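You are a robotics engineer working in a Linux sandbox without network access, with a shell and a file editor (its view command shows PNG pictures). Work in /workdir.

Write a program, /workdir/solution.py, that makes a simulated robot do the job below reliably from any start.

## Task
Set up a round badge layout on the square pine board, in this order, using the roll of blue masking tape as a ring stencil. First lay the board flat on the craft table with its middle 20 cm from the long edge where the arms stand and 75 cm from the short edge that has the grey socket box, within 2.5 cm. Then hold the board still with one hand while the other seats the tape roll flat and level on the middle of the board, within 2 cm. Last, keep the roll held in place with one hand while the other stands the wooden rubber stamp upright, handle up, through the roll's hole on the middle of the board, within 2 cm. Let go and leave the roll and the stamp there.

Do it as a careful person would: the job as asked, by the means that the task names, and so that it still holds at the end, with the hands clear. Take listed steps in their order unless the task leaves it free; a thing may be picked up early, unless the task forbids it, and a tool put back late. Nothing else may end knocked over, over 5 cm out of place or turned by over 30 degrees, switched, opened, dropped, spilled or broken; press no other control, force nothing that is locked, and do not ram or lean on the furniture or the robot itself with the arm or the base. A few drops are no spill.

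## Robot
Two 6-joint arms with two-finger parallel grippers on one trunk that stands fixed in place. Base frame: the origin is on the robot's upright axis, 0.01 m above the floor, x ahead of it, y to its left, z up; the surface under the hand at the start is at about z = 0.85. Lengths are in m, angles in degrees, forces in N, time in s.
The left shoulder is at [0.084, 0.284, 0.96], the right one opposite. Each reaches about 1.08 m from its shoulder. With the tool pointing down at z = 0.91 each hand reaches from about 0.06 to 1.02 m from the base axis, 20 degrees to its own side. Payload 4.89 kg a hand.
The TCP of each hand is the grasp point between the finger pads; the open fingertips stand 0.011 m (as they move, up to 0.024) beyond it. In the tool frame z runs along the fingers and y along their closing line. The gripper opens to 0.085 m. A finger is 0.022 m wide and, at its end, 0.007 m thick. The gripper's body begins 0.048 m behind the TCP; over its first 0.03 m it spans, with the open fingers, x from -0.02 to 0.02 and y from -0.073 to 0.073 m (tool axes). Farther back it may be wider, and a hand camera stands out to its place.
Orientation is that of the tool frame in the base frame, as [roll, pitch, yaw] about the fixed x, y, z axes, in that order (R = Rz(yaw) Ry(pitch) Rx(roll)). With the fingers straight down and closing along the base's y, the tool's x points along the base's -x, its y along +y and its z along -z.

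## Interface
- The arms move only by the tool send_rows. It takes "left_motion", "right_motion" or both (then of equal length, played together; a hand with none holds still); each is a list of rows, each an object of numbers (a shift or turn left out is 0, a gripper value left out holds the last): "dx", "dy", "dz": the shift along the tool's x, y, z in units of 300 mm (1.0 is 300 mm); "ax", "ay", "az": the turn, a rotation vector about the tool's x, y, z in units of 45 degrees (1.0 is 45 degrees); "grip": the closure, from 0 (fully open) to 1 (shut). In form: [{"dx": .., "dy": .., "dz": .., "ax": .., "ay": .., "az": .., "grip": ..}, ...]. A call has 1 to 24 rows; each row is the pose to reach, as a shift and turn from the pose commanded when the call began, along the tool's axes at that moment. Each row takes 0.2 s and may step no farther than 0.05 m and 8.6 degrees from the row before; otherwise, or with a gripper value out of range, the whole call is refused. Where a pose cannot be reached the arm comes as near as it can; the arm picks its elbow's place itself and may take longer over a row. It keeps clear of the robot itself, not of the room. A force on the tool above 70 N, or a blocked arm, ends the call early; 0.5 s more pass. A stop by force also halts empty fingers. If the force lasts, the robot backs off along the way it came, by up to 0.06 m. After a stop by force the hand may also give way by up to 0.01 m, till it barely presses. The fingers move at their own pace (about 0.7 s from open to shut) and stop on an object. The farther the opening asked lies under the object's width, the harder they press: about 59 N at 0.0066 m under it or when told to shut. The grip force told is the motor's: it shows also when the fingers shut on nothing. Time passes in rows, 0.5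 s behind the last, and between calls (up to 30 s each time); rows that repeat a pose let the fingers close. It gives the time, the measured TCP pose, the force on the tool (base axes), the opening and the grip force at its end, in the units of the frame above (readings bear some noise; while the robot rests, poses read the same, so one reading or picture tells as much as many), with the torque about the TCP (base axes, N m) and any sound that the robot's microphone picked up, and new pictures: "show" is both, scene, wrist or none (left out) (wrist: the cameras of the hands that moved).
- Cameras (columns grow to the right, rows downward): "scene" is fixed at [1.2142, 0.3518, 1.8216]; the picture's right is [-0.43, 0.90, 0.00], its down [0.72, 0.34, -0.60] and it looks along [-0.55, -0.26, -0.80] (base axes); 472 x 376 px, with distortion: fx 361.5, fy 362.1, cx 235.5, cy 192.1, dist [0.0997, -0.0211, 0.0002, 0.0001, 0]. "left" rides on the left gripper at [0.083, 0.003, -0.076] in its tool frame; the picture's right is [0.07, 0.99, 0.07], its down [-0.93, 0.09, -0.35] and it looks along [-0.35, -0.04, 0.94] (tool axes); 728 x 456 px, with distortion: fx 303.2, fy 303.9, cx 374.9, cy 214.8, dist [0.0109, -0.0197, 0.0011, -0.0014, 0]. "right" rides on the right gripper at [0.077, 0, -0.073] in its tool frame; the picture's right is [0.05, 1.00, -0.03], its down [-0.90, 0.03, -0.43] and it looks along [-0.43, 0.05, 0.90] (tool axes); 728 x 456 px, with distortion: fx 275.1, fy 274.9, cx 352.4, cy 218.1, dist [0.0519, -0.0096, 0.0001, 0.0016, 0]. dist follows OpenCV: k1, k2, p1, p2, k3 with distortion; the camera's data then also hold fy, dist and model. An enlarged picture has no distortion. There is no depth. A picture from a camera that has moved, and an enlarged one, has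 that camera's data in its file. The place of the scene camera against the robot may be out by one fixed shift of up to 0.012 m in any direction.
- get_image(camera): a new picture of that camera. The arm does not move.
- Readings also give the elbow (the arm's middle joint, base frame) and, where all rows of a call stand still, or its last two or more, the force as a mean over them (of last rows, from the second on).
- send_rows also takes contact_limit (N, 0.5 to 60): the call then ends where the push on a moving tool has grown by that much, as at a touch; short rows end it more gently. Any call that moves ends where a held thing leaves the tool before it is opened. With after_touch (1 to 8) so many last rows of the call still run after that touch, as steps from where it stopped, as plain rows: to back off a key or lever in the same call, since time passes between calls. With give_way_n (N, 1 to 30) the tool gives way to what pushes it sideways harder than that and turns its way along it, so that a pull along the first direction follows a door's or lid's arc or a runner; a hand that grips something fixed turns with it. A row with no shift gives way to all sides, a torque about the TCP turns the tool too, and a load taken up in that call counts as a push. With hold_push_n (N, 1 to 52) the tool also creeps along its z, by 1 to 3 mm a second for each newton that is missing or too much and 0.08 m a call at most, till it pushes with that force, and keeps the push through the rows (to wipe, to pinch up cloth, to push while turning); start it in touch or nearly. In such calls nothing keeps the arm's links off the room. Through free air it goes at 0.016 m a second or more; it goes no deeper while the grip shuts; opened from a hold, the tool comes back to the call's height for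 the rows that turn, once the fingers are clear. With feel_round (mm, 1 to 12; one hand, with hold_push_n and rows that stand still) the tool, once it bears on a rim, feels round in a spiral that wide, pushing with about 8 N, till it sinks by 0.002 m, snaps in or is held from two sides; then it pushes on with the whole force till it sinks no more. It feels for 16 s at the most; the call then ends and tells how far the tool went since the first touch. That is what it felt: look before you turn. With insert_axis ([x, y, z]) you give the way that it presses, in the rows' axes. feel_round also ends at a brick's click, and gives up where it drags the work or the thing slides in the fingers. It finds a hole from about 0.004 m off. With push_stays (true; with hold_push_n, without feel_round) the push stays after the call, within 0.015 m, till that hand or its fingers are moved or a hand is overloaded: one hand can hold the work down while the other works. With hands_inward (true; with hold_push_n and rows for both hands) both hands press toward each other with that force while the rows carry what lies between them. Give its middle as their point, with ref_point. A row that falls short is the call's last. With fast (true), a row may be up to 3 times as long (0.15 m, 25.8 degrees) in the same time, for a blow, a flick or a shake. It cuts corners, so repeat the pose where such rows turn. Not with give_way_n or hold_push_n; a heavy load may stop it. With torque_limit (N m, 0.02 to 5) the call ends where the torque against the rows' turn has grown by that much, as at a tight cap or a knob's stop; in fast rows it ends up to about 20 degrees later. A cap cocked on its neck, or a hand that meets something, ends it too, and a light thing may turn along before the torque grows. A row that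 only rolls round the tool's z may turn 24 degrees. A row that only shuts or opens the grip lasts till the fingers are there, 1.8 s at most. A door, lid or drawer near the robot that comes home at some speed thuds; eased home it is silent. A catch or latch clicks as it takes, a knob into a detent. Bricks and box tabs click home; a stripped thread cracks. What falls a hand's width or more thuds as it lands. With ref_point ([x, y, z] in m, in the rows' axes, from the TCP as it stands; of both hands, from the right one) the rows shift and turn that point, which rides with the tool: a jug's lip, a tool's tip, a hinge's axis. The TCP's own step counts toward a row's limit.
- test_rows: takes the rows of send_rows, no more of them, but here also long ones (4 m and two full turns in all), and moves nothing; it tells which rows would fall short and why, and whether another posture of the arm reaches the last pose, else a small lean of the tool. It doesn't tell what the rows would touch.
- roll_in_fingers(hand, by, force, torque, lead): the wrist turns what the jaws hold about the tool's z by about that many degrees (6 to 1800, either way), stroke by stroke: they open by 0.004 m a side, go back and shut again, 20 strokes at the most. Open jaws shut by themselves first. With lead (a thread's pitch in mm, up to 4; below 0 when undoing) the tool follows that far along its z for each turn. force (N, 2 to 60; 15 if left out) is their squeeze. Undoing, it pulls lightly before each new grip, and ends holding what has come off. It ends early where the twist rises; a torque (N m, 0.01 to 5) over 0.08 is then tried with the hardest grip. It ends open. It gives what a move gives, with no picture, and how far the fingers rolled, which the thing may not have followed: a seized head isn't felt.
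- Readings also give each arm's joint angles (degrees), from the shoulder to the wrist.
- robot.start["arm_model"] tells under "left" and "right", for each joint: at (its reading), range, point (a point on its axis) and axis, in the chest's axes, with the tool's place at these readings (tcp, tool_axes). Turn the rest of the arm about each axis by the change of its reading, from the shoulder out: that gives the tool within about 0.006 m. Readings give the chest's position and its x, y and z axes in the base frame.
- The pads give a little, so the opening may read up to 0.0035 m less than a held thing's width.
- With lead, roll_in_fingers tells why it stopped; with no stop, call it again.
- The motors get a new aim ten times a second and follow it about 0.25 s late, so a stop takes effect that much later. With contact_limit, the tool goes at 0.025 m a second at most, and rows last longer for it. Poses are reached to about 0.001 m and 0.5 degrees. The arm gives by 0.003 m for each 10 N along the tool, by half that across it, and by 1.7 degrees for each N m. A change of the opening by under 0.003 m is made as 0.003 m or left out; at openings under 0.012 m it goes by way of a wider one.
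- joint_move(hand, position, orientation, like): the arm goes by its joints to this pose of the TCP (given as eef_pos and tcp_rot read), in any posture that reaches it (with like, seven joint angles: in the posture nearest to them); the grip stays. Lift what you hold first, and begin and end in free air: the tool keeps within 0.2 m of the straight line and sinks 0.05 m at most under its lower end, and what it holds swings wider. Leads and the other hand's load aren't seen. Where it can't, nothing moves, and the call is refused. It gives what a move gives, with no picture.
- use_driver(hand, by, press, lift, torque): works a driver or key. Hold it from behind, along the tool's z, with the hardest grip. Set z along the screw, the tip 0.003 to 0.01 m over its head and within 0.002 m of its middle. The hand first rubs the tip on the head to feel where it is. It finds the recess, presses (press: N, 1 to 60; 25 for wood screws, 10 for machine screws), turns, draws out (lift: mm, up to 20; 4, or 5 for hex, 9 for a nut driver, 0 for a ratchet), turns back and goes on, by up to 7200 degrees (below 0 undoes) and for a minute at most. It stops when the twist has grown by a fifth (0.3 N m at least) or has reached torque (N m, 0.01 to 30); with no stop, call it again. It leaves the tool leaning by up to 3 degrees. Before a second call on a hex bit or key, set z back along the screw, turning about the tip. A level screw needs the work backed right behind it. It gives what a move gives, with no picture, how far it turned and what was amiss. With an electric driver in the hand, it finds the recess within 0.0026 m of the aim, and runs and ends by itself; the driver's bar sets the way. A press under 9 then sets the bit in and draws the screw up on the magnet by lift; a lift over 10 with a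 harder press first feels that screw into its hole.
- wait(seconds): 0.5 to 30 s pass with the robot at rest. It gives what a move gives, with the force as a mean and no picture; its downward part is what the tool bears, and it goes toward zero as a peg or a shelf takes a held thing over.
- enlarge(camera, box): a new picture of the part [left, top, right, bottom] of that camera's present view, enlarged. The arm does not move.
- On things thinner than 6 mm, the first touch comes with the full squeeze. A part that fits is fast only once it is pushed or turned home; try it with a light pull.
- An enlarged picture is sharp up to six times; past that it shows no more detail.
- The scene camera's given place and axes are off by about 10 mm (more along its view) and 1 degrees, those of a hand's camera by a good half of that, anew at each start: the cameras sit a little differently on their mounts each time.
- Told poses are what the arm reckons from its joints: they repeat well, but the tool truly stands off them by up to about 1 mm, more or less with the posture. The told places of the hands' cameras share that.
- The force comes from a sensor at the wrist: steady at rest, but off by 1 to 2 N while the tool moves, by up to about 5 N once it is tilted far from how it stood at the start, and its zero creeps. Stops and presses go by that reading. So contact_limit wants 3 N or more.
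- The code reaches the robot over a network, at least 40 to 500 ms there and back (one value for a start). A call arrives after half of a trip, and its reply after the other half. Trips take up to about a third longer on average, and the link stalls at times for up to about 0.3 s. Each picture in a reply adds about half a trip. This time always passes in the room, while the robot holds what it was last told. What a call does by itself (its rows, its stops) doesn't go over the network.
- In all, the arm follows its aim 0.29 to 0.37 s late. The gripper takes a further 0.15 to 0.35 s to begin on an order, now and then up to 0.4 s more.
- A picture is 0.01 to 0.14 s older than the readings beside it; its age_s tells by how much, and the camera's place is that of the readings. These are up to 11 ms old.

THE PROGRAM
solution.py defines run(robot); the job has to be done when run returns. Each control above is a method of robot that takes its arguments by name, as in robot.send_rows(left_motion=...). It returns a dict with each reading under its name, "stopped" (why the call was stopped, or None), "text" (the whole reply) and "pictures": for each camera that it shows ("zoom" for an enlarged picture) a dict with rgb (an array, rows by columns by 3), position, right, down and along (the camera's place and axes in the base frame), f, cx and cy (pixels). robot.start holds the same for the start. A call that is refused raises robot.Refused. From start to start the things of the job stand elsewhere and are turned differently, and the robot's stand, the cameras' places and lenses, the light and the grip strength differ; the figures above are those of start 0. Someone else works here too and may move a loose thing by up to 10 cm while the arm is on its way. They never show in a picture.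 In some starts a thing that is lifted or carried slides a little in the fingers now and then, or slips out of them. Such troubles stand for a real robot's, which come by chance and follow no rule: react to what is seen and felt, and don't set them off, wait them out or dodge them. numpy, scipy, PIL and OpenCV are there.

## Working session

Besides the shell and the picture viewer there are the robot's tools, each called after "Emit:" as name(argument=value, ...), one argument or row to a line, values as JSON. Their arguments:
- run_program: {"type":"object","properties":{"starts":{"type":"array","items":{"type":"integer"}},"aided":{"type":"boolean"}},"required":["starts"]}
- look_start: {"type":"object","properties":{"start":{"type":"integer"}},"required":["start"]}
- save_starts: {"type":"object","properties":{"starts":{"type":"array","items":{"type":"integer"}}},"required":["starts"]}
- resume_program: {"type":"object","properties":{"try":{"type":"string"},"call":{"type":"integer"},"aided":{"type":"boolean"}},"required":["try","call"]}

Start 0 reads:
time_s: 0.0
left_eef_pos: [0.5937, 0.3798, 1.0564]
left_tcp_rot: [-179.9, 0.0, -179.9]
left_ft_force: [0.0, 0.0, 0.0]
left_ft_torque: [0.0, 0.0, 0.0]
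left_width: 0.0853
left_grasp_force: 0.0
left_joint angles: [-10.2, 4.8, 0.0, 97.7, 102.4, 89.9, -10.2]
left_elbow: [0.096, 0.419, 1.383]
right_eef_pos: [0.5435, -0.1359, 1.1413]
right_tcp_rot: [180.0, 0.0, 180.0]
right_ft_force: [0.0, 0.0, 0.0]
right_ft_torque: [0.0, 0.0, 0.0]
right_width: 0.0853
right_grasp_force: 0.1
right_joint angles: [16.6, 7.1, 0.0, 82.7, 89.8, 90.0, 16.6]
right_elbow: [0.109, -0.3978, 1.382]
chest position: [-0.0001, 0.0, 0.96]
chest axes: [[1.0, 0.0, 0.0], [0.0, 1.0, 0.0], [0.0, 0.0, 1.0]]
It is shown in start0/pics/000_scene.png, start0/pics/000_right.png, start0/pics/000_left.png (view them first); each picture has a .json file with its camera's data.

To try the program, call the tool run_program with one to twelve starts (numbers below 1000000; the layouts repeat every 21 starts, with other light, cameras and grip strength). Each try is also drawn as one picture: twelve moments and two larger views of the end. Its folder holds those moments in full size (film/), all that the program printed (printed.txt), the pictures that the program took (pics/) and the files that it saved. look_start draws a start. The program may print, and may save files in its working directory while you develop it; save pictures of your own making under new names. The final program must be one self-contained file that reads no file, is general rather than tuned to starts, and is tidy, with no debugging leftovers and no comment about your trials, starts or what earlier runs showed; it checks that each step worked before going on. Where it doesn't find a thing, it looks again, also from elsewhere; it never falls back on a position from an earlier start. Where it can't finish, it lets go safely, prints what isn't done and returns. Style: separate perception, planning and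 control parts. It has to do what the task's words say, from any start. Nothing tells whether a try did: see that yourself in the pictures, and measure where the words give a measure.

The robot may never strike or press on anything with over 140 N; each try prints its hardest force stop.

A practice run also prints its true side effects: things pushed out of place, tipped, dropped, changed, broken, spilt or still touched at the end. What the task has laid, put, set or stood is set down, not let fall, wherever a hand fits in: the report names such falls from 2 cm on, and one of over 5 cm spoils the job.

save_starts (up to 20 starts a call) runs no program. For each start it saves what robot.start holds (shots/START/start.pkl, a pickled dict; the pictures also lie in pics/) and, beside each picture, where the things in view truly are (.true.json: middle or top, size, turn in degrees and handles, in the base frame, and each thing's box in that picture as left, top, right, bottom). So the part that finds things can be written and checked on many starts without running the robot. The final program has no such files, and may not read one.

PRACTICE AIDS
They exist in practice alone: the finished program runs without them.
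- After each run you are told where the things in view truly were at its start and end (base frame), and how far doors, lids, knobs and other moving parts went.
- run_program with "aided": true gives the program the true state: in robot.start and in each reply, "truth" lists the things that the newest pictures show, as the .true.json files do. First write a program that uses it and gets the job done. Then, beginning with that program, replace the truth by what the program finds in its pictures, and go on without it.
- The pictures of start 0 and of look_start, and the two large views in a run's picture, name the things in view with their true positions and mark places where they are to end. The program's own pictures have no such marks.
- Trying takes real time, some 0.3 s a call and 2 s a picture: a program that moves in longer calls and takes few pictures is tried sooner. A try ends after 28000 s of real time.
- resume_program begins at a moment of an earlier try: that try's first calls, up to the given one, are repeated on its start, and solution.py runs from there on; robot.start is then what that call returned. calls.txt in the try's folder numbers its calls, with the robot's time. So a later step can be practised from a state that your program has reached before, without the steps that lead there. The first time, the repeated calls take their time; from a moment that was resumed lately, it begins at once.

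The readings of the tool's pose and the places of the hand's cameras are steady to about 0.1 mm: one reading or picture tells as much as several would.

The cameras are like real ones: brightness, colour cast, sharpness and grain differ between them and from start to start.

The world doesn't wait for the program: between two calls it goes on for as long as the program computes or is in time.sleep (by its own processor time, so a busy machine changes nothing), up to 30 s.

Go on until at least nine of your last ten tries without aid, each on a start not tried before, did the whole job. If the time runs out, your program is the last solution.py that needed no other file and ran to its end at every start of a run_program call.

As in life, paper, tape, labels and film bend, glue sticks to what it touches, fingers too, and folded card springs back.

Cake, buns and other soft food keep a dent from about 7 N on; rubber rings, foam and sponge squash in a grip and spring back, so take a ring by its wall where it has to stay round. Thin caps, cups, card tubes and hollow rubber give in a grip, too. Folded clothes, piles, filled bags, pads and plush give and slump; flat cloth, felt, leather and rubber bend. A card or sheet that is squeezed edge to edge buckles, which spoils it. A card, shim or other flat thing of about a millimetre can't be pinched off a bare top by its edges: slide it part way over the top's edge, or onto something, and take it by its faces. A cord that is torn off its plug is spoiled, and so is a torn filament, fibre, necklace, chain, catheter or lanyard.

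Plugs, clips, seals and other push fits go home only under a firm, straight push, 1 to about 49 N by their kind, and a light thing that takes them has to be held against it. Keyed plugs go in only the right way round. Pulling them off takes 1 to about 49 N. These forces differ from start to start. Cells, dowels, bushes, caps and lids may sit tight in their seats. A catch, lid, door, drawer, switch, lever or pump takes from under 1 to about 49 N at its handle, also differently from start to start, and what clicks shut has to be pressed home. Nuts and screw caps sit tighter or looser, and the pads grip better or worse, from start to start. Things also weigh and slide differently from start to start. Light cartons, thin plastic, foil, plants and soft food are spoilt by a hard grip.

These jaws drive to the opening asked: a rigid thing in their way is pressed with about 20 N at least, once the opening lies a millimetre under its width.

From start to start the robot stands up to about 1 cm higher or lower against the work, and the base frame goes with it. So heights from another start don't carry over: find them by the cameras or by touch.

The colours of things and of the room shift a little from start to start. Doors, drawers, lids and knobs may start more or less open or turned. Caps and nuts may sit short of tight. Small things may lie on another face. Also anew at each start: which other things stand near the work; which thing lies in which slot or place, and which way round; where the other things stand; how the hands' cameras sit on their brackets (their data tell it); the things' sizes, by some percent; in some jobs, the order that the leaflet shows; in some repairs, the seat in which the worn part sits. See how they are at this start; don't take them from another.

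```bash
cd /workdir && ls -laR . | head -50 && cat start0/pics/*.json
```

```text
.:
total 16
drwxr-xr-x  4 agent agent 4096 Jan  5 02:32 .
drwxr-xr-x 22 root  root  4096 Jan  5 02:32 ..
drwxr-xr-x  2 agent agent 4096 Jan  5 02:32 pics
drwxr-xr-x  3 agent agent 4096 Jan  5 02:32 start0

./pics:
total 8
drwxr-xr-x 2 agent agent 4096 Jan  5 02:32 .
drwxr-xr-x 4 agent agent 4096 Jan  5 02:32 ..

./start0:
total 12
drwxr-xr-x 3 agent agent 4096 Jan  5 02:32 .
drwxr-xr-x 4 agent agent 4096 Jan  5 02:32 ..
drwxr-xr-x 2 agent agent 4096 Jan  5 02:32 pics

./start0/pics:
total 1064
drwxr-xr-x 2 agent agent   4096 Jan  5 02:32 .
drwxr-xr-x 3 agent agent   4096 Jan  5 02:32 ..
-rw-r--r-- 1 agent agent    278 Jan  1  1970 000_left.json
-rw-r--r-- 1 agent agent 353548 Jan  1  1970 000_left.png
-rw-r--r-- 1 agent agent    277 Jan  1  1970 000_right.json
-rw-r--r-- 1 agent agent 417108 Jan  1  1970 000_right.png
-rw-r--r-- 1 agent agent    276 Jan  1  1970 000_scene.json
-rw-r--r-- 1 agent agent 293514 Jan  1  1970 000_scene.png
{"position": [0.5096, 0.3831, 1.1325], "right": [-0.0684, 0.9948, -0.0752], "down": [0.934, 0.0904, 0.3457], "along": [0.3507, -0.0465, -0.9353], "f": 303.2, "cx": 374.9, "cy": 214.8, "fy": 303.9, "dist": [0.0109, -0.0197, 0.0011, -0.0014, 0], "model": "radial", "age_s": 0.095}{"position": [0.4669, -0.1354, 1.2153], "right": [-0.0455, 0.9984, 0.0349], "down": [0.9009, 0.0259, 0.4333], "along": [0.4317, 0.0512, -0.9006], "f": 275.1, "cx": 352.4, "cy": 218.1, "fy": 274.9, "dist": [0.0519, -0.0096, 0.0001, 0.0016, 0], "model": "radial", "age_s": 0.084}{"position": [1.2142, 0.3518, 1.8216], "right": [-0.4272, 0.9042, 0.0], "down": [0.7204, 0.3403, -0.6044], "along": [-0.5465, -0.2582, -0.7967], "f": 361.5, "cx": 235.5, "cy": 192.1, "fy": 362.1, "dist": [0.0997, -0.0211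, 0.0002, 0.0001, 0], "model": "radial", "age_s": 0.063}
```

View /workdir/start0/pics/000_scene.png

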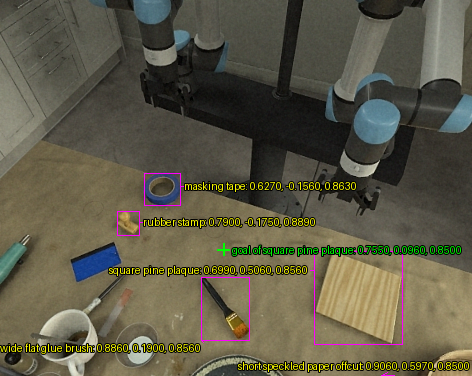

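View /workdir/start0/pics/000_right.png

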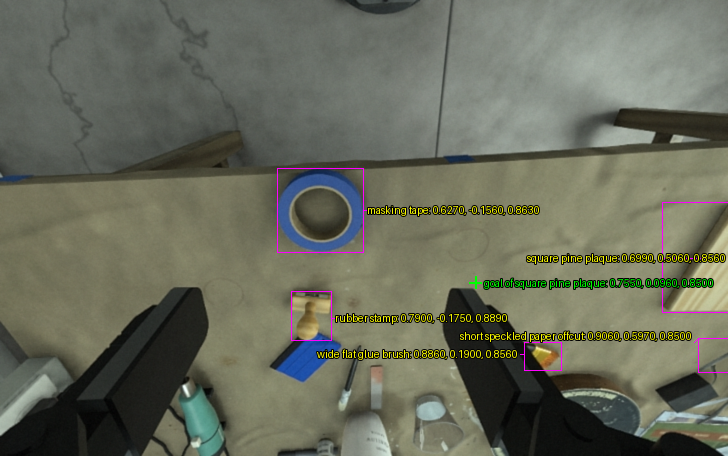

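View /workdir/start0/pics/000_left.png

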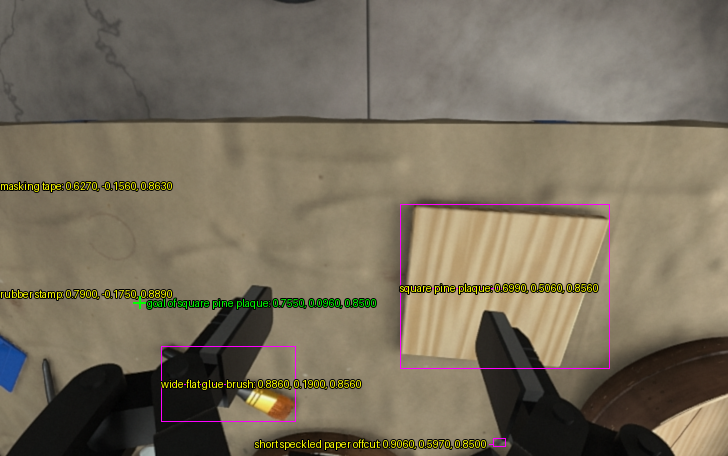

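Emit:
save_starts(
  starts=[0,1,2,3,4,5,6,7,8,9,10,11,12,13,14,15,16,17,18,19],
)

```text
shots/0: start.pkl, pics/000_scene.true.json, pics/000_right.true.json, pics/000_left.true.json
shots/1: start.pkl, pics/000_scene.true.json, pics/000_right.true.json, pics/000_left.true.json
shots/2: start.pkl, pics/000_scene.true.json, pics/000_right.true.json, pics/000_left.true.json
shots/3: start.pkl, pics/000_scene.true.json, pics/000_right.true.json, pics/000_left.true.json
shots/4: start.pkl, pics/000_scene.true.json, pics/000_right.true.json, pics/000_left.true.json
shots/5: start.pkl, pics/000_scene.true.json, pics/000_right.true.json, pics/000_left.true.json
shots/6: start.pkl, pics/000_scene.true.json, pics/000_right.true.json, pics/000_left.true.json
shots/7: start.pkl, pics/000_scene.true.json, pics/000_right.true.json, pics/000_left.true.json
shots/8: start.pkl, 
shots/9: start.pkl, pics/000_scene.true.json, pics/000_right.true.json, pics/000_left.true.json
shots/10: start.pkl, pics/000_scene.true.json, pics/000_right.true.json, pics/000_left.true.json
shots/11: start.pkl, pics/000_scene.true.json, pics/000_right.true.json, pics/000_left.true.json
shots/12: start.pkl, 
shots/13: start.pkl, pics/000_scene.true.json, pics/000_right.true.json, pics/000_left.true.json
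shots/14: start.pkl, pics/000_scene.true.json, pics/000_right.true.json, pics/000_left.true.json
shots/15: start.pkl, pics/000_scene.true.json, pics/000_right.true.json, pics/000_left.true.json
shots/16: start.pkl, pics/000_scene.true.json, pics/000_right.true.json, pics/000_left.true.json
shots/17: start.pkl, pics/000_scene.true.json, pics/000_right.true.json, pics/000_left.true.json
shots/18: start.pkl, pics/000_scene.true.json, pics/000_right.true.json, pics/000_left.true.json
shots/19: start.pkl, pics/000_scene.true.json, pics/000_right.true.json, pics/000_left.true.json
```

Emit:
look_start(
  start=1,
)

```text
time_s: 0.0
left_eef_pos: [0.4993, 0.2546, 1.1477]
left_tcp_rot: [180.0, 0.0, 180.0]
left_ft_force: [0.0, 0.0, 0.0]
left_ft_torque: [0.0, 0.0, 0.0]
left_width: 0.0851
left_grasp_force: 0.1
left_joint angles: [4.0, -5.7, 0.0, 94.7, 89.1, 90.0, 4.0]
left_elbow: [0.017, 0.4159, 1.383]
right_eef_pos: [0.5367, -0.1616, 1.1349]
right_tcp_rot: [-180.0, 0.0, -180.0]
right_ft_force: [0.0, 0.0, 0.0]
right_ft_torque: [0.0, 0.0, 0.0]
right_width: 0.0851
right_grasp_force: 0.0
right_joint angles: [14.1, 4.5, 0.0, 86.4, 91.0, 90.0, 14.2]
right_elbow: [0.0911, -0.405, 1.3841]
chest position: [-0.0001, 0.0001, 0.9601]
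chest axes: [[1.0, 0.0, 0.0], [0.0, 1.0, 0.0], [0.0, 0.0, 1.0]]
pictures: runs/002_start1/pics/000_scene.png, runs/002_start1/pics/000_right.png, runs/002_start1/pics/000_left.png
```

```bash
cd /workdir && ls -R shots/0 shots/8 shots/12; for c in scene right left; do cat shots/0/pics/000_$c.true.json; echo; done; python3 -c "
import pickle
d=pickle.load(open('shots/0/start.pkl','rb'))
for k,v in d.items():
    if k=='pictures':
        for c,p in v.items(): print(c,{a:(b if a!='rgb' else b.shape) for a,b in p.items()})
    else: print(k,repr(v))
"; nproc; python3 -c "import cv2,scipy,numpy,sys;print(cv2.__version__,scipy.__version__,numpy.__version__,sys.version)"; pip list 2>/dev/null
```

```text
shots/0:
pics
start.pkl

shots/0/pics:
000_left.json
000_left.png
000_left.true.json
000_right.json
000_right.png
000_right.true.json
000_scene.json
000_scene.png
000_scene.true.json

shots/12:
pics
start.pkl

shots/12/pics:
000_left.json
000_left.png
000_right.json
000_right.png
000_scene.json
000_scene.png

shots/8:
pics
start.pkl

shots/8/pics:
000_left.json
000_left.png
000_right.json
000_right.png
000_scene.json
000_scene.png
{"time_s": 0.0, "things": [{"name": "square pine plaque", "centre": [0.699, 0.506, 0.856], "size": [0.19, 0.19, 0.012], "yaw": -178.0, "tilt": 0, "foot_top_z": [0.85, 0.862], "box": [314, 251, 402, 344]}, {"name": "table front strip", "top": [0.682, 0.07, 0.85], "size": [1.16, 0.244], "yaw": -85.0}, {"name": "masking tape", "centre": [0.627, -0.156, 0.863], "size": [0.112, 0.112, 0.025], "yaw": 164.0, "tilt": 0, "foot_top_z": [0.85, 0.875], "box": [144, 173, 180, 205]}, {"name": "rubber stamp", "centre": [0.79, -0.175, 0.889], "size": [0.062, 0.032, 0.078], "yaw": -97.0, "tilt": 0, "foot_top_z": [0.85, 0.928], "handles": [[0.79, -0.175, 0.911]], "box":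 [117, 211, 139, 235]}, {"name": "wide flat glue brush", "centre": [0.886, 0.19, 0.856], "size": [0.19, 0.037, 0.012], "yaw": 62.0, "tilt": 4, "foot_top_z": [0.849, 0.864], "box": [201, 277, 249, 340]}, {"name": "short speckled paper offcut", "centre": [0.906, 0.597, 0.85], "corners": [[0.956, 0.574, 0.85], [0.856, 0.623, 0.85], [0.855, 0.618, 0.85], [0.951, 0.564, 0.85]], "top_z": 0.85, "own_corners": [[0.956, 0.574, 0.85], [0.873, 0.62, 0.85], [0.855, 0.618, 0.85], [0.951, 0.564, 0.85]], "lies_open": 1.0, "box": [381, 375, 394, 389]}]}
{"time_s": 0.0, "things": [{"name": "square pine plaque", "centre": [0.699, 0.506, 0.856], "size": [0.19, 0.19, 0.012], "yaw": -178.0, "tilt": 0, "foot_top_z": [0.85, 0.862], "box": [662, 202, 751, 312]}, {"name": "table front strip", "top": [0.682, 0.07, 0.85], "size": [1.16, 0.244], "yaw": -85.0}, {"name": "masking tape", "centre": [0.627, -0.156, 0.863], "size": [0.112, 0.112, 0.025], "yaw": 164.0, "tilt": 0, "foot_top_z": [0.85, 0.875], "box": [277, 168, 363, 252]}, {"name": "rubber stamp", "centre": [0.79, -0.175, 0.889], "size": [0.062, 0.032, 0.078], "yaw": -97.0, "tilt": 0, "foot_top_z": [0.85, 0.928], "handles": [[0.79, -0.175, 0.911]], "box": [291, 291, 331, 340]}, {"name": "wide flat glue brush", "centre": [0.886, 0.19, 0.856], "size": [0.19, 0.037, 0.012], "yaw": 62.0, "tilt": 4, "foot_top_z": [0.849, 0.864], "box": [524, 342, 561, 370]}, {"name": "short speckled paper offcut", "centre": [0.906, 0.597, 0.85], "corners": [[0.956, 0.574, 0.85], [0.856, 0.623, 0.85], [0.855, 0.618, 0.85], [0.951, 0.564, 0.85]], "top_z": 0.85, "own_corners": [[0.956, 0.574, 0.85], [0.873, 0.62, 0.85], [0.855, 0.618, 0.85], [0.951, 0.564, 0.85]], "lies_open": 1.0, "box": [698, 338, 752, 372]}]}
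{"time_s": 0.0, "things": [{"name": "square pine plaque", "centre": [0.699, 0.506, 0.856], "size": [0.19, 0.19, 0.012], "yaw": -178.0, "tilt": 0, "foot_top_z": [0.85, 0.862], "box": [400, 204, 609, 368]}, {"name": "table front strip", "top": [0.682, 0.07, 0.85], "size": [1.16, 0.244], "yaw": -85.0}, {"name": "masking tape", "centre": [0.627, -0.156, 0.863], "size": [0.112, 0.112, 0.025], "yaw": 164.0, "tilt": 0, "foot_top_z": [0.85, 0.875], "box": [-37, 155, -21, 217]}, {"name": "rubber stamp", "centre": [0.79, -0.175, 0.889], "size": [0.062, 0.032, 0.078], "yaw": -97.0, "tilt": 0, "foot_top_z": [0.85, 0.928], "handles": [[0.79, -0.175, 0.911]], "box": [-36, 278, -7, 309]}, {"name": "wide flat glue brush", "centre": [0.886, 0.19, 0.856], "size": [0.19, 0.037, 0.012], "yaw": 62.0, "tilt": 4, "foot_top_z": [0.849, 0.864], "box": [161, 346, 295, 421]}, {"name": "short speckled paper offcut", "centre": [0.906, 0.597, 0.85], "corners": [[0.956, 0.574, 0.85], [0.856, 0.623, 0.85], [0.855, 0.618, 0.85], [0.951, 0.564, 0.85]], "top_z": 0.85, "own_corners": [[0.956, 0.574, 0.85], [0.873, 0.62, 0.85], [0.855, 0.618, 0.85], [0.951, 0.564, 0.85]], "lies_open": 1.0, "box": [493, 438, 505, 446]}]}
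stopped None
text 'time_s: 0.0\nleft_eef_pos: [0.5937, 0.3798, 1.0564]\nleft_tcp_rot: [-179.9, 0.0, -179.9]\nleft_ft_force: [0.0, 0.0, 0.0]\nleft_ft_torque: [0.0, 0.0, 0.0]\nleft_width: 0.0853\nleft_grasp_force: 0.0\nleft_joint angles: [-10.2, 4.8, 0.0, 97.7, 102.4, 89.9, -10.2]\nleft_elbow: [0.096, 0.419, 1.383]\nright_eef_pos: [0.5435, -0.1359, 1.1413]\nright_tcp_rot: [180.0, 0.0, 180.0]\nright_ft_force: [0.0, 0.0, 0.0]\nright_ft_torque: [0.0, 0.0, 0.0]\nright_width: 0.0853\nright_grasp_force: 0.1\nright_joint angles: [16.6, 7.1, 0.0, 82.7, 89.8, 90.0, 16.6]\nright_elbow: [0.109, -0.3978, 1.382]\nchest position: [-0.0001, 0.0, 0.96]\nchest axes: [[1.0, 0.0, 0.0], [0.0, 1.0, 0.0], [0.0, 0.0, 1.0]]'
time_s 0.0
left_eef_pos [0.5937, 0.3798, 1.0564]
left_tcp_rot [-179.9, 0.0, -179.9]
left_ft_force [0.0, 0.0, 0.0]
left_ft_torque [0.0, 0.0, 0.0]
left_width 0.0853
left_grasp_force 0.0
left_joint angles [-10.2, 4.8, 0.0, 97.7, 102.4, 89.9, -10.2]
left_elbow [0.096, 0.419, 1.383]
right_eef_pos [0.5435, -0.1359, 1.1413]
right_tcp_rot [180.0, 0.0, 180.0]
right_ft_force [0.0, 0.0, 0.0]
right_ft_torque [0.0, 0.0, 0.0]
right_width 0.0853
right_grasp_force 0.1
right_joint angles [16.6, 7.1, 0.0, 82.7, 89.8, 90.0, 16.6]
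right_elbow [0.109, -0.3978, 1.382]
chest position [-0.0001, 0.0, 0.96]
chest axes [[1.0, 0.0, 0.0], [0.0, 1.0, 0.0], [0.0, 0.0, 1.0]]
scene {'position': array([1.2142, 0.3518, 1.8216]), 'right': array([-0.4272,  0.9042,  0.    ]), 'down': array([ 0.7204,  0.3403, -0.6044]), 'along': array([-0.5465, -0.2582, -0.7967]), 'f': 361.5, 'cx': 235.5, 'cy': 192.1, 'fy': 362.1, 'dist': array([ 0.0997, -0.0211,  0.0002,  0.0001,  0.    ]), 'model': 'radial', 'age_s': 0.063, 'rgb': (376, 472, 3)}
right {'position': array([ 0.4669, -0.1354,  1.2153]), 'right': array([-0.0455,  0.9984,  0.0349]), 'down': array([0.9009, 0.0259, 0.4333]), 'along': array([ 0.4317,  0.0512, -0.9006]), 'f': 275.1, 'cx': 352.4, 'cy': 218.1, 'fy': 274.9, 'dist': array([ 0.0519, -0.0096,  0.0001,  0.0016,  0.    ]), 'model': 'radial', 'age_s': 0.084, 'rgb': (456, 728, 3)}
left {'position': array([0.5096, 0.3831, 1.1325]), 'right': array([-0.0684,  0.9948, -0.0752]), 'down': array([0.934 , 0.0904, 0.3457]), 'along': array([ 0.3507, -0.0465, -0.9353]), 'f': 303.2, 'cx': 374.9, 'cy': 214.8, 'fy': 303.9, 'dist': array([ 0.0109, -0.0197,  0.0011, -0.0014,  0.    ]), 'model': 'radial', 'age_s': 0.095, 'rgb': (456, 728, 3)}
arm_model {'left': {'at': [-10.24, 4.82, 0.0, 97.69, 102.44, 89.91, -10.15], 'range': [[-170.0, 170.0], [-95.0, 112.0], [0.0, 0.0], [2.0, 164.0], [-66.0, 273.0], [-170.0, 170.0], [-175.0, 175.0]], 'point': [[0.06, 0.42, 0.0], [0.0845, 0.2842, 0.0], [0.0845, 0.2842, 0.0], [0.0964, 0.4195, 0.4235], [0.473, 0.4875, 0.3386], [0.4955, 0.3625, 0.3386], [0.5939, 0.3801, 0.2385]], 'axis': [[0.0, 0.0, -1.0], [-0.1778, 0.9841, 0.0], [0.0, 0.0, 0.0], [-0.1778, 0.9841, 0.0], [0.1778, -0.9841, 0.0], [0.9841, 0.1778, -0.0011], [0.0008, 0.0018, 1.0]], 'slides': [False, False, False, False, False, False, False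], 'tcp': [0.5938, 0.3799, 0.0965], 'tool_axes': [[-1.0, -0.0016, 0.0008], [-0.0016, 1.0, -0.0018], [-0.0008, -0.0018, -1.0]]}, 'right': {'at': [16.6, 7.13, 0.0, 82.66, 89.77, 90.0, 16.56], 'range': [[-170.0, 170.0], [-95.0, 112.0], [0.0, 0.0], [2.0, 164.0], [-66.0, 273.0], [-170.0, 170.0], [-175.0, 175.0]], 'point': [[0.06, -0.42, 0.0], [0.0206, -0.2878, 0.0], [0.0206, -0.2878, 0.0], [0.1085, -0.3982, 0.4217], [0.4842, -0.2863, 0.4232], [0.4479, -0.1645, 0.4232], [0.5437, -0.136, 0.3232]], 'axis': [[0.0, 0.0, 1.0], [-0.2857, 0.9583, 0.0], [0.0, 0.0, 0.0], [-0.2857, 0.9583, 0.0], [0.2857, -0.9583, 0.0], [-0.9583, -0.2857, 0.0002], [-0.0002, -0.0001, -1.0]], 'slides': [False, False, False, False, False, False, False], 'tcp': [0.5437, -0.136, 0.1811], 'tool_axes': [[-1.0, -0.0006, 0.0002], [-0.0006, 1.0, -0.0001], [-0.0002, -0.0001, -1.0]]}}
2
4.12.0 1.16.1 2.3.5 3.13.15 (main, Aug  5 2026, 12:25:43) [GCC 15.3.0]
```

Emit:
save_starts(
  starts=[20,21,22,23,24,25,26,27,28,29,30,31,32,33,34,35,36,37,38,39],
)

```text
shots/20: start.pkl, pics/000_scene.true.json, pics/000_right.true.json, pics/000_left.true.json
shots/21: start.pkl, 
shots/22: start.pkl, pics/000_scene.true.json, pics/000_right.true.json, pics/000_left.true.json
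shots/23: start.pkl, pics/000_scene.true.json, pics/000_right.true.json, pics/000_left.true.json
shots/24: start.pkl, pics/000_scene.true.json, pics/000_right.true.json, pics/000_left.true.json
shots/25: start.pkl, pics/000_scene.true.json, pics/000_right.true.json, pics/000_left.true.json
shots/26: start.pkl, pics/000_scene.true.json, pics/000_right.true.json, pics/000_left.true.json
shots/27: start.pkl, pics/000_scene.true.json, pics/000_right.true.json, pics/000_left.true.json
shots/28: start.pkl, pics/000_scene.true.json, pics/000_right.true.json, pics/000_left.true.json
shots/29: start.pkl, pics/000_scene.true.json, pics/000_right.true.json, pics/000_left.true.json
shots/30: start.pkl, pics/000_scene.true.json, pics/000_right.true.json, pics/000_left.true.json
shots/31: start.pkl, pics/000_scene.true.json, pics/000_right.true.json, pics/000_left.true.json
shots/32: start.pkl, pics/000_scene.true.json, pics/000_right.true.json, pics/000_left.true.json
shots/33: start.pkl, 
shots/34: start.pkl, pics/000_scene.true.json, pics/000_right.true.json, pics/000_left.true.json
shots/35: start.pkl, pics/000_scene.true.json, pics/000_right.true.json, pics/000_left.true.json
shots/36: start.pkl, pics/000_scene.true.json, pics/000_right.true.json, pics/000_left.true.json
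shots/37: start.pkl, pics/000_scene.true.json, pics/000_right.true.json, pics/000_left.true.json
shots/38: start.pkl, pics/000_scene.true.json, pics/000_right.true.json, pics/000_left.true.json
shots/39: start.pkl, pics/000_scene.true.json, pics/000_right.true.json, pics/000_left.true.json
```

```bash
cd /workdir && mkdir -p dev view && cat > dev/sheet.py <<'E'
import sys,cv2,numpy as np
def sheet(files,out,cols,scale=1.0,labels=None):
    ims=[]
    for i,f in enumerate(files):
        im=cv2.imread(f) if isinstance(f,str) else f.copy()
        im=cv2.resize(im,None,fx=scale,fy=scale,interpolation=cv2.INTER_AREA if scale<1 else cv2.INTER_CUBIC)
        cv2.putText(im,str(labels[i] if labels else i),(4,16),0,0.55,(0,255,255),2)
        ims.append(im)
    h=max(i.shape[0] for i in ims);w=max(i.shape[1] for i in ims)
    rows=-(-len(ims)//cols)
    S=np.zeros((rows*h,cols*w,3),np.uint8)
    for k,i in enumerate(ims):
        S[k//cols*h:k//cols*h+i.shape[0],k%cols*w:k%cols*w+i.shape[1]]=i
    cv2.imwrite(out,S)
E
cd dev; python3 -c "
from sheet import *
sheet([f'../shots/{i}/pics/000_scene.png' for i in range(12)],'../view/a.png',4,1,list(range(12)))
sheet([f'../shots/{i}/pics/000_scene.png' for i in range(12,24)],'../view/b.png',4,1,list(range(12,24)))
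"
python3 - <<'E'
import json,os
for i in range(40):
    T={}
    for c in ('scene','left','right'):
        f=f'../shots/{i}/pics/000_{c}.true.json'
        if os.path.exists(f):
            for t in json.load(open(f))['things']: T[t['name']]=t
    print(i)
    for n,t in T.items():
        if n in('square pine plaque','table front strip','masking tape','rubber stamp'):print('   ',n[:12],t.get('centre',t.get('top')),t.get('size'),t.get('yaw'),t.get('tilt'))
    print('    others',[n for n in T if n not in('square pine plaque','table front strip','masking tape','rubber stamp')])
E
```

```text
0
    square pine  [0.699, 0.506, 0.856] [0.19, 0.19, 0.012] -178.0 0
    table front  [0.682, 0.07, 0.85] [1.16, 0.244] -85.0 None
    masking tape [0.627, -0.156, 0.863] [0.112, 0.112, 0.025] 164.0 0
    rubber stamp [0.79, -0.175, 0.889] [0.062, 0.032, 0.078] -97.0 0
    others ['wide flat glue brush', 'short speckled paper offcut']
1
    square pine  [0.738, 0.362, 0.858] [0.19, 0.19, 0.012] 164.0 0
    table front  [0.747, 0.007, 0.852] [1.16, 0.244] -92.0 None
    masking tape [0.751, -0.222, 0.865] [0.112, 0.112, 0.025] 112.0 0
    rubber stamp [0.755, -0.399, 0.891] [0.062, 0.032, 0.078] -93.0 0
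    others []
2
    square pine  [0.726, 0.272, 0.873] [0.19, 0.19, 0.012] 102.0 0
    table front  [0.731, 0.052, 0.867] [1.16, 0.244] -89.0 None
    masking tape [0.71, -0.248, 0.88] [0.112, 0.112, 0.025] -101.0 0
    rubber stamp [0.754, -0.442, 0.906] [0.062, 0.032, 0.078] -70.0 0
    others []
3
    square pine  [0.667, 0.289, 0.871] [0.19, 0.19, 0.012] 7.0 0
    table front  [0.675, 0.055, 0.865] [1.16, 0.244] -92.0 None
    masking tape [0.75, -0.138, 0.877] [0.112, 0.112, 0.025] 19.0 0
    rubber stamp [0.735, -0.31, 0.904] [0.062, 0.032, 0.078] -75.0 0
    others ['stain bottle nozzle cap', 'brown stain squeeze bottle', 'wide flat glue brush', 'lid', 'tea tin']
4
    square pine  [0.805, 0.446, 0.861] [0.19, 0.19, 0.012] 71.0 0
    table front  [0.705, 0.103, 0.855] [1.16, 0.244] -85.0 None
    masking tape [0.785, -0.261, 0.867] [0.112, 0.112, 0.025] -98.0 0
    rubber stamp [0.676, -0.414, 0.894] [0.062, 0.032, 0.078] -97.0 0
    others ['mug', 'lid', 'tea tin']
5
    square pine  [0.716, 0.112, 0.875] [0.19, 0.19, 0.012] -118.0 0
    table front  [0.745, 0.016, 0.869] [1.16, 0.244] -95.0 None
    masking tape [0.71, -0.225, 0.881] [0.112, 0.112, 0.025] -121.0 0
    rubber stamp [0.802, -0.544, 0.908] [0.062, 0.032, 0.078] -78.0 0
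    others []
6
    square pine  [0.727, 0.267, 0.861] [0.19, 0.19, 0.012] -86.0 0
    table front  [0.736, 0.07, 0.855] [1.16, 0.244] -85.0 None
    masking tape [0.842, -0.15, 0.867] [0.112, 0.112, 0.025] -1.0 0
    rubber stamp [0.775, -0.375, 0.894] [0.062, 0.032, 0.078] -86.0 0
    others []
7
    square pine  [0.733, 0.268, 0.874] [0.19, 0.19, 0.012] 89.0 0
    table front  [0.725, -0.044, 0.868] [1.16, 0.244] -93.0 None
    masking tape [0.802, -0.504, 0.881] [0.112, 0.112, 0.025] -94.0 0
    rubber stamp [0.711, -0.543, 0.907] [0.062, 0.032, 0.078] -97.0 0
    others ['mug']
8
    others []
9
    square pine  [0.796, 0.382, 0.87] [0.19, 0.19, 0.012] -179.0 0
    table front  [0.744, 0.008, 0.864] [1.16, 0.244] -88.0 None
    masking tape [0.723, -0.326, 0.876] [0.112, 0.112, 0.025] -35.0 0
    rubber stamp [0.775, -0.45, 0.903] [0.062, 0.032, 0.078] -74.0 0
    others ['stain bottle nozzle cap', 'brown stain squeeze bottle', 'dark blue felt squeegee']
10
    square pine  [0.771, 0.35, 0.859] [0.19, 0.19, 0.012] 88.0 0
    table front  [0.682, 0.01, 0.853] [1.16, 0.244] -94.0 None
    masking tape [0.637, -0.156, 0.865] [0.112, 0.112, 0.025] -127.0 0
    rubber stamp [0.723, -0.578, 0.892] [0.062, 0.032, 0.078] -113.0 0
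    others ['dark blue felt squeegee']
11
    square pine  [0.737, 0.461, 0.867] [0.19, 0.19, 0.012] 74.0 0
    table front  [0.693, 0.051, 0.861] [1.16, 0.244] -87.0 None
    masking tape [0.647, -0.177, 0.873] [0.112, 0.112, 0.025] -35.0 0
    rubber stamp [0.659, -0.488, 0.9] [0.062, 0.032, 0.078] -80.0 0
    others ['glue stick', 'ink bottle cap', 'black ink bottle']
12
    others []
13
    square pine  [0.66, 0.316, 0.867] [0.19, 0.19, 0.012] -18.0 0
    table front  [0.675, 0.035, 0.861] [1.16, 0.244] -92.0 None
    masking tape [0.668, -0.182, 0.874] [0.112, 0.112, 0.025] -88.0 0
    rubber stamp [0.632, -0.331, 0.9] [0.062, 0.032, 0.078] -104.0 0
    others ['glue stick', 'ink bottle cap', 'black ink bottle', 'wood stain tin', 'dark blue felt squeegee', 'wide flat glue brush']
14
    square pine  [0.717, 0.204, 0.866] [0.19, 0.19, 0.012] -141.0 0
    table front  [0.747, 0.08, 0.86] [1.16, 0.244] -83.0 None
    masking tape [0.736, -0.226, 0.872] [0.112, 0.112, 0.025] 14.0 0
    rubber stamp [0.863, -0.441, 0.899] [0.062, 0.032, 0.078] -79.0 0
    others ['glue bottle nozzle cap', 'glue stick', 'big white glue bottle', 'stain bottle nozzle cap', 'brown stain squeeze bottle']
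15
    square pine  [0.639, 0.294, 0.858] [0.19, 0.19, 0.012] 89.0 0
    table front  [0.68, -0.011, 0.852] [1.16, 0.244] -89.0 None
    masking tape [0.657, -0.409, 0.865] [0.112, 0.112, 0.025] -41.0 0
    rubber stamp [0.657, -0.536, 0.891] [0.062, 0.032, 0.078] -91.0 0
    others ['ink bottle cap', 'black ink bottle', 'dark blue felt squeegee', 'lid', 'wood stain tin', 'wide flat glue brush', 'round paint brush', 'tea tin', 'heat tool switch', 'craft heat tool', 'heat tool plug']
16
    square pine  [0.636, 0.289, 0.863] [0.19, 0.19, 0.012] 4.0 0
    table front  [0.672, 0.043, 0.857] [1.16, 0.244] -92.0 None
    masking tape [0.771, -0.279, 0.87] [0.112, 0.112, 0.025] 13.0 0
    rubber stamp [0.612, -0.203, 0.896] [0.062, 0.032, 0.078] -92.0 0
    others ['lid', 'tea tin', 'wide flat glue brush']
17
    square pine  [0.81, 0.286, 0.872] [0.19, 0.19, 0.012] -121.0 0
    table front  [0.737, -0.054, 0.866] [1.16, 0.244] -93.0 None
    masking tape [0.676, -0.467, 0.878] [0.112, 0.112, 0.025] -86.0 0
    rubber stamp [0.804, -0.52, 0.905] [0.062, 0.032, 0.078] -78.0 0
    others ['ink bottle cap', 'black ink bottle', 'wide flat glue brush']
18
    square pine  [0.721, 0.126, 0.871] [0.19, 0.19, 0.012] -100.0 0
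    table front  [0.695, -0.079, 0.865] [1.16, 0.244] -96.0 None
    masking tape [0.673, -0.311, 0.877] [0.112, 0.112, 0.025] -21.0 0
    rubber stamp [0.568, -0.601, 0.904] [0.062, 0.032, 0.078] -94.0 0
    others ['dark blue felt squeegee']
19
    square pine  [0.76, 0.29, 0.861] [0.19, 0.19, 0.012] -40.0 0
    table front  [0.754, 0.016, 0.855] [1.16, 0.244] -94.0 None
    masking tape [0.709, -0.372, 0.867] [0.112, 0.112, 0.025] -72.0 0
    rubber stamp [0.714, -0.515, 0.894] [0.062, 0.032, 0.078] -82.0 0
    others ['ink bottle cap', 'black ink bottle', 'wide flat glue brush']
20
    square pine  [0.726, 0.434, 0.872] [0.19, 0.19, 0.012] 178.0 0
    table front  [0.667, 0.04, 0.866] [1.16, 0.244] -91.0 None
    masking tape [0.594, -0.315, 0.878] [0.112, 0.112, 0.025] -39.0 0
    rubber stamp [0.751, -0.408, 0.905] [0.062, 0.032, 0.078] -97.0 0
    others ['ink bottle cap', 'black ink bottle', 'dark blue felt squeegee', 'round paint brush']
21
    others []
22
    square pine  [0.738, 0.362, 0.858] [0.19, 0.19, 0.012] 164.0 0
    table front  [0.747, 0.007, 0.852] [1.16, 0.244] -92.0 None
    masking tape [0.751, -0.222, 0.865] [0.112, 0.112, 0.025] 112.0 0
    rubber stamp [0.755, -0.399, 0.891] [0.062, 0.032, 0.078] -93.0 0
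    others ['wide flat glue brush']
23
    square pine  [0.726, 0.272, 0.873] [0.19, 0.19, 0.012] 102.0 0
    table front  [0.731, 0.052, 0.867] [1.16, 0.244] -89.0 None
    masking tape [0.71, -0.248, 0.88] [0.112, 0.112, 0.025] -101.0 0
    rubber stamp [0.754, -0.443, 0.906] [0.062, 0.032, 0.078] -70.0 0
    others []
24
    square pine  [0.667, 0.289, 0.871] [0.19, 0.19, 0.012] 7.0 0
    table front  [0.675, 0.055, 0.865] [1.16, 0.244] -92.0 None
    masking tape [0.75, -0.138, 0.877] [0.112, 0.112, 0.025] 19.0 0
    rubber stamp [0.735, -0.31, 0.904] [0.062, 0.032, 0.078] -75.0 0
    others ['stain bottle nozzle cap', 'lid', 'brown stain squeeze bottle', 'tea tin', 'wide flat glue brush', 'dark blue felt squeegee', 'round paint brush']
25
    square pine  [0.805, 0.446, 0.861] [0.19, 0.19, 0.012] 71.0 0
    table front  [0.705, 0.103, 0.855] [1.16, 0.244] -85.0 None
    masking tape [0.785, -0.261, 0.867] [0.112, 0.112, 0.025] -98.0 0
    rubber stamp [0.676, -0.414, 0.894] [0.062, 0.032, 0.078] -97.0 0
    others ['mug', 'lid', 'tea tin', 'wide flat glue brush']
26
    square pine  [0.716, 0.112, 0.875] [0.19, 0.19, 0.012] -118.0 0
    table front  [0.745, 0.016, 0.869] [1.16, 0.244] -95.0 None
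    masking tape [0.71, -0.225, 0.881] [0.112, 0.112, 0.025] -121.0 0
    rubber stamp [0.802, -0.544, 0.908] [0.062, 0.032, 0.078] -78.0 0
    others []
27
    square pine  [0.727, 0.267, 0.861] [0.19, 0.19, 0.012] -86.0 0
    table front  [0.736, 0.07, 0.855] [1.16, 0.244] -85.0 None
    masking tape [0.842, -0.15, 0.867] [0.112, 0.112, 0.025] -1.0 0
    rubber stamp [0.775, -0.375, 0.894] [0.062, 0.032, 0.078] -86.0 0
    others ['lid', 'tea tin', 'wide flat glue brush']
28
    square pine  [0.733, 0.268, 0.874] [0.19, 0.19, 0.012] 89.0 0
    table front  [0.725, -0.044, 0.868] [1.16, 0.244] -93.0 None
    masking tape [0.802, -0.504, 0.881] [0.112, 0.112, 0.025] -94.0 0
    rubber stamp [0.711, -0.543, 0.907] [0.062, 0.032, 0.078] -97.0 0
    others ['mug', 'dark blue felt squeegee']
29
    square pine  [0.718, 0.242, 0.858] [0.19, 0.19, 0.012] 108.0 0
    table front  [0.697, -0.042, 0.852] [1.16, 0.244] -94.0 None
    masking tape [0.797, -0.233, 0.865] [0.112, 0.112, 0.025] 173.0 0
    rubber stamp [0.653, -0.252, 0.891] [0.062, 0.032, 0.078] -76.0 0
    others ['glue bottle nozzle cap', 'big white glue bottle', 'mug']
30
    square pine  [0.796, 0.382, 0.87] [0.19, 0.19, 0.012] -179.0 0
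    table front  [0.744, 0.008, 0.864] [1.16, 0.244] -88.0 None
    masking tape [0.723, -0.326, 0.876] [0.112, 0.112, 0.025] -35.0 0
    rubber stamp [0.775, -0.45, 0.903] [0.062, 0.032, 0.078] -74.0 0
    others ['stain bottle nozzle cap', 'brown stain squeeze bottle', 'lid', 'wide flat glue brush', 'tea tin', 'short speckled paper offcut']
31
    square pine  [0.771, 0.35, 0.859] [0.19, 0.19, 0.012] 88.0 0
    table front  [0.682, 0.01, 0.853] [1.16, 0.244] -94.0 None
    masking tape [0.637, -0.156, 0.865] [0.112, 0.112, 0.025] -127.0 0
    rubber stamp [0.723, -0.578, 0.892] [0.062, 0.032, 0.078] -113.0 0
    others ['dark blue felt squeegee', 'round paint brush']
32
    square pine  [0.737, 0.461, 0.867] [0.19, 0.19, 0.012] 74.0 0
    table front  [0.693, 0.051, 0.861] [1.16, 0.244] -87.0 None
    masking tape [0.647, -0.177, 0.873] [0.112, 0.112, 0.025] -35.0 0
    rubber stamp [0.659, -0.488, 0.9] [0.062, 0.032, 0.078] -80.0 0
    others ['glue stick', 'ink bottle cap', 'lid', 'black ink bottle', 'tea tin']
33
    others []
34
    square pine  [0.66, 0.316, 0.867] [0.19, 0.19, 0.012] -18.0 0
    table front  [0.675, 0.035, 0.861] [1.16, 0.244] -92.0 None
    masking tape [0.668, -0.182, 0.874] [0.112, 0.112, 0.025] -88.0 0
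    rubber stamp [0.632, -0.331, 0.9] [0.062, 0.032, 0.078] -104.0 0
    others ['glue stick', 'ink bottle cap', 'wood stain tin']
35
    square pine  [0.717, 0.204, 0.866] [0.19, 0.19, 0.012] -141.0 0
    table front  [0.747, 0.08, 0.86] [1.16, 0.244] -83.0 None
    masking tape [0.736, -0.226, 0.872] [0.112, 0.112, 0.025] 14.0 0
    rubber stamp [0.863, -0.441, 0.899] [0.062, 0.032, 0.078] -79.0 0
    others ['glue stick', 'stain bottle nozzle cap', 'glue bottle nozzle cap', 'brown stain squeeze bottle', 'big white glue bottle']
36
    square pine  [0.639, 0.294, 0.858] [0.19, 0.19, 0.012] 89.0 0
    table front  [0.68, -0.011, 0.852] [1.16, 0.244] -89.0 None
    masking tape [0.657, -0.409, 0.865] [0.112, 0.112, 0.025] -41.0 0
    rubber stamp [0.657, -0.536, 0.891] [0.062, 0.032, 0.078] -91.0 0
    others ['ink bottle cap', 'black ink bottle', 'dark blue felt squeegee', 'wood stain tin', 'wide flat glue brush', 'heat tool plug', 'round paint brush', 'lid']
37
    square pine  [0.636, 0.289, 0.863] [0.19, 0.19, 0.012] 4.0 0
    table front  [0.672, 0.043, 0.857] [1.16, 0.244] -92.0 None
    masking tape [0.771, -0.279, 0.87] [0.112, 0.112, 0.025] 13.0 0
    rubber stamp [0.612, -0.203, 0.896] [0.062, 0.032, 0.078] -92.0 0
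    others ['lid', 'round paint brush', 'tea tin', 'dark blue felt squeegee']
38
    square pine  [0.81, 0.286, 0.872] [0.19, 0.19, 0.012] -121.0 0
    table front  [0.737, -0.054, 0.866] [1.16, 0.244] -93.0 None
    masking tape [0.676, -0.467, 0.878] [0.112, 0.112, 0.025] -86.0 0
    rubber stamp [0.804, -0.52, 0.905] [0.062, 0.032, 0.078] -78.0 0
    others ['ink bottle cap', 'black ink bottle', 'wide flat glue brush']
39
    square pine  [0.721, 0.126, 0.871] [0.19, 0.19, 0.012] -100.0 0
    table front  [0.695, -0.078, 0.865] [1.16, 0.244] -96.0 None
    masking tape [0.673, -0.31, 0.877] [0.112, 0.112, 0.025] -21.0 0
    rubber stamp [0.569, -0.601, 0.904] [0.062, 0.032, 0.078] -94.0 0
    others []
```

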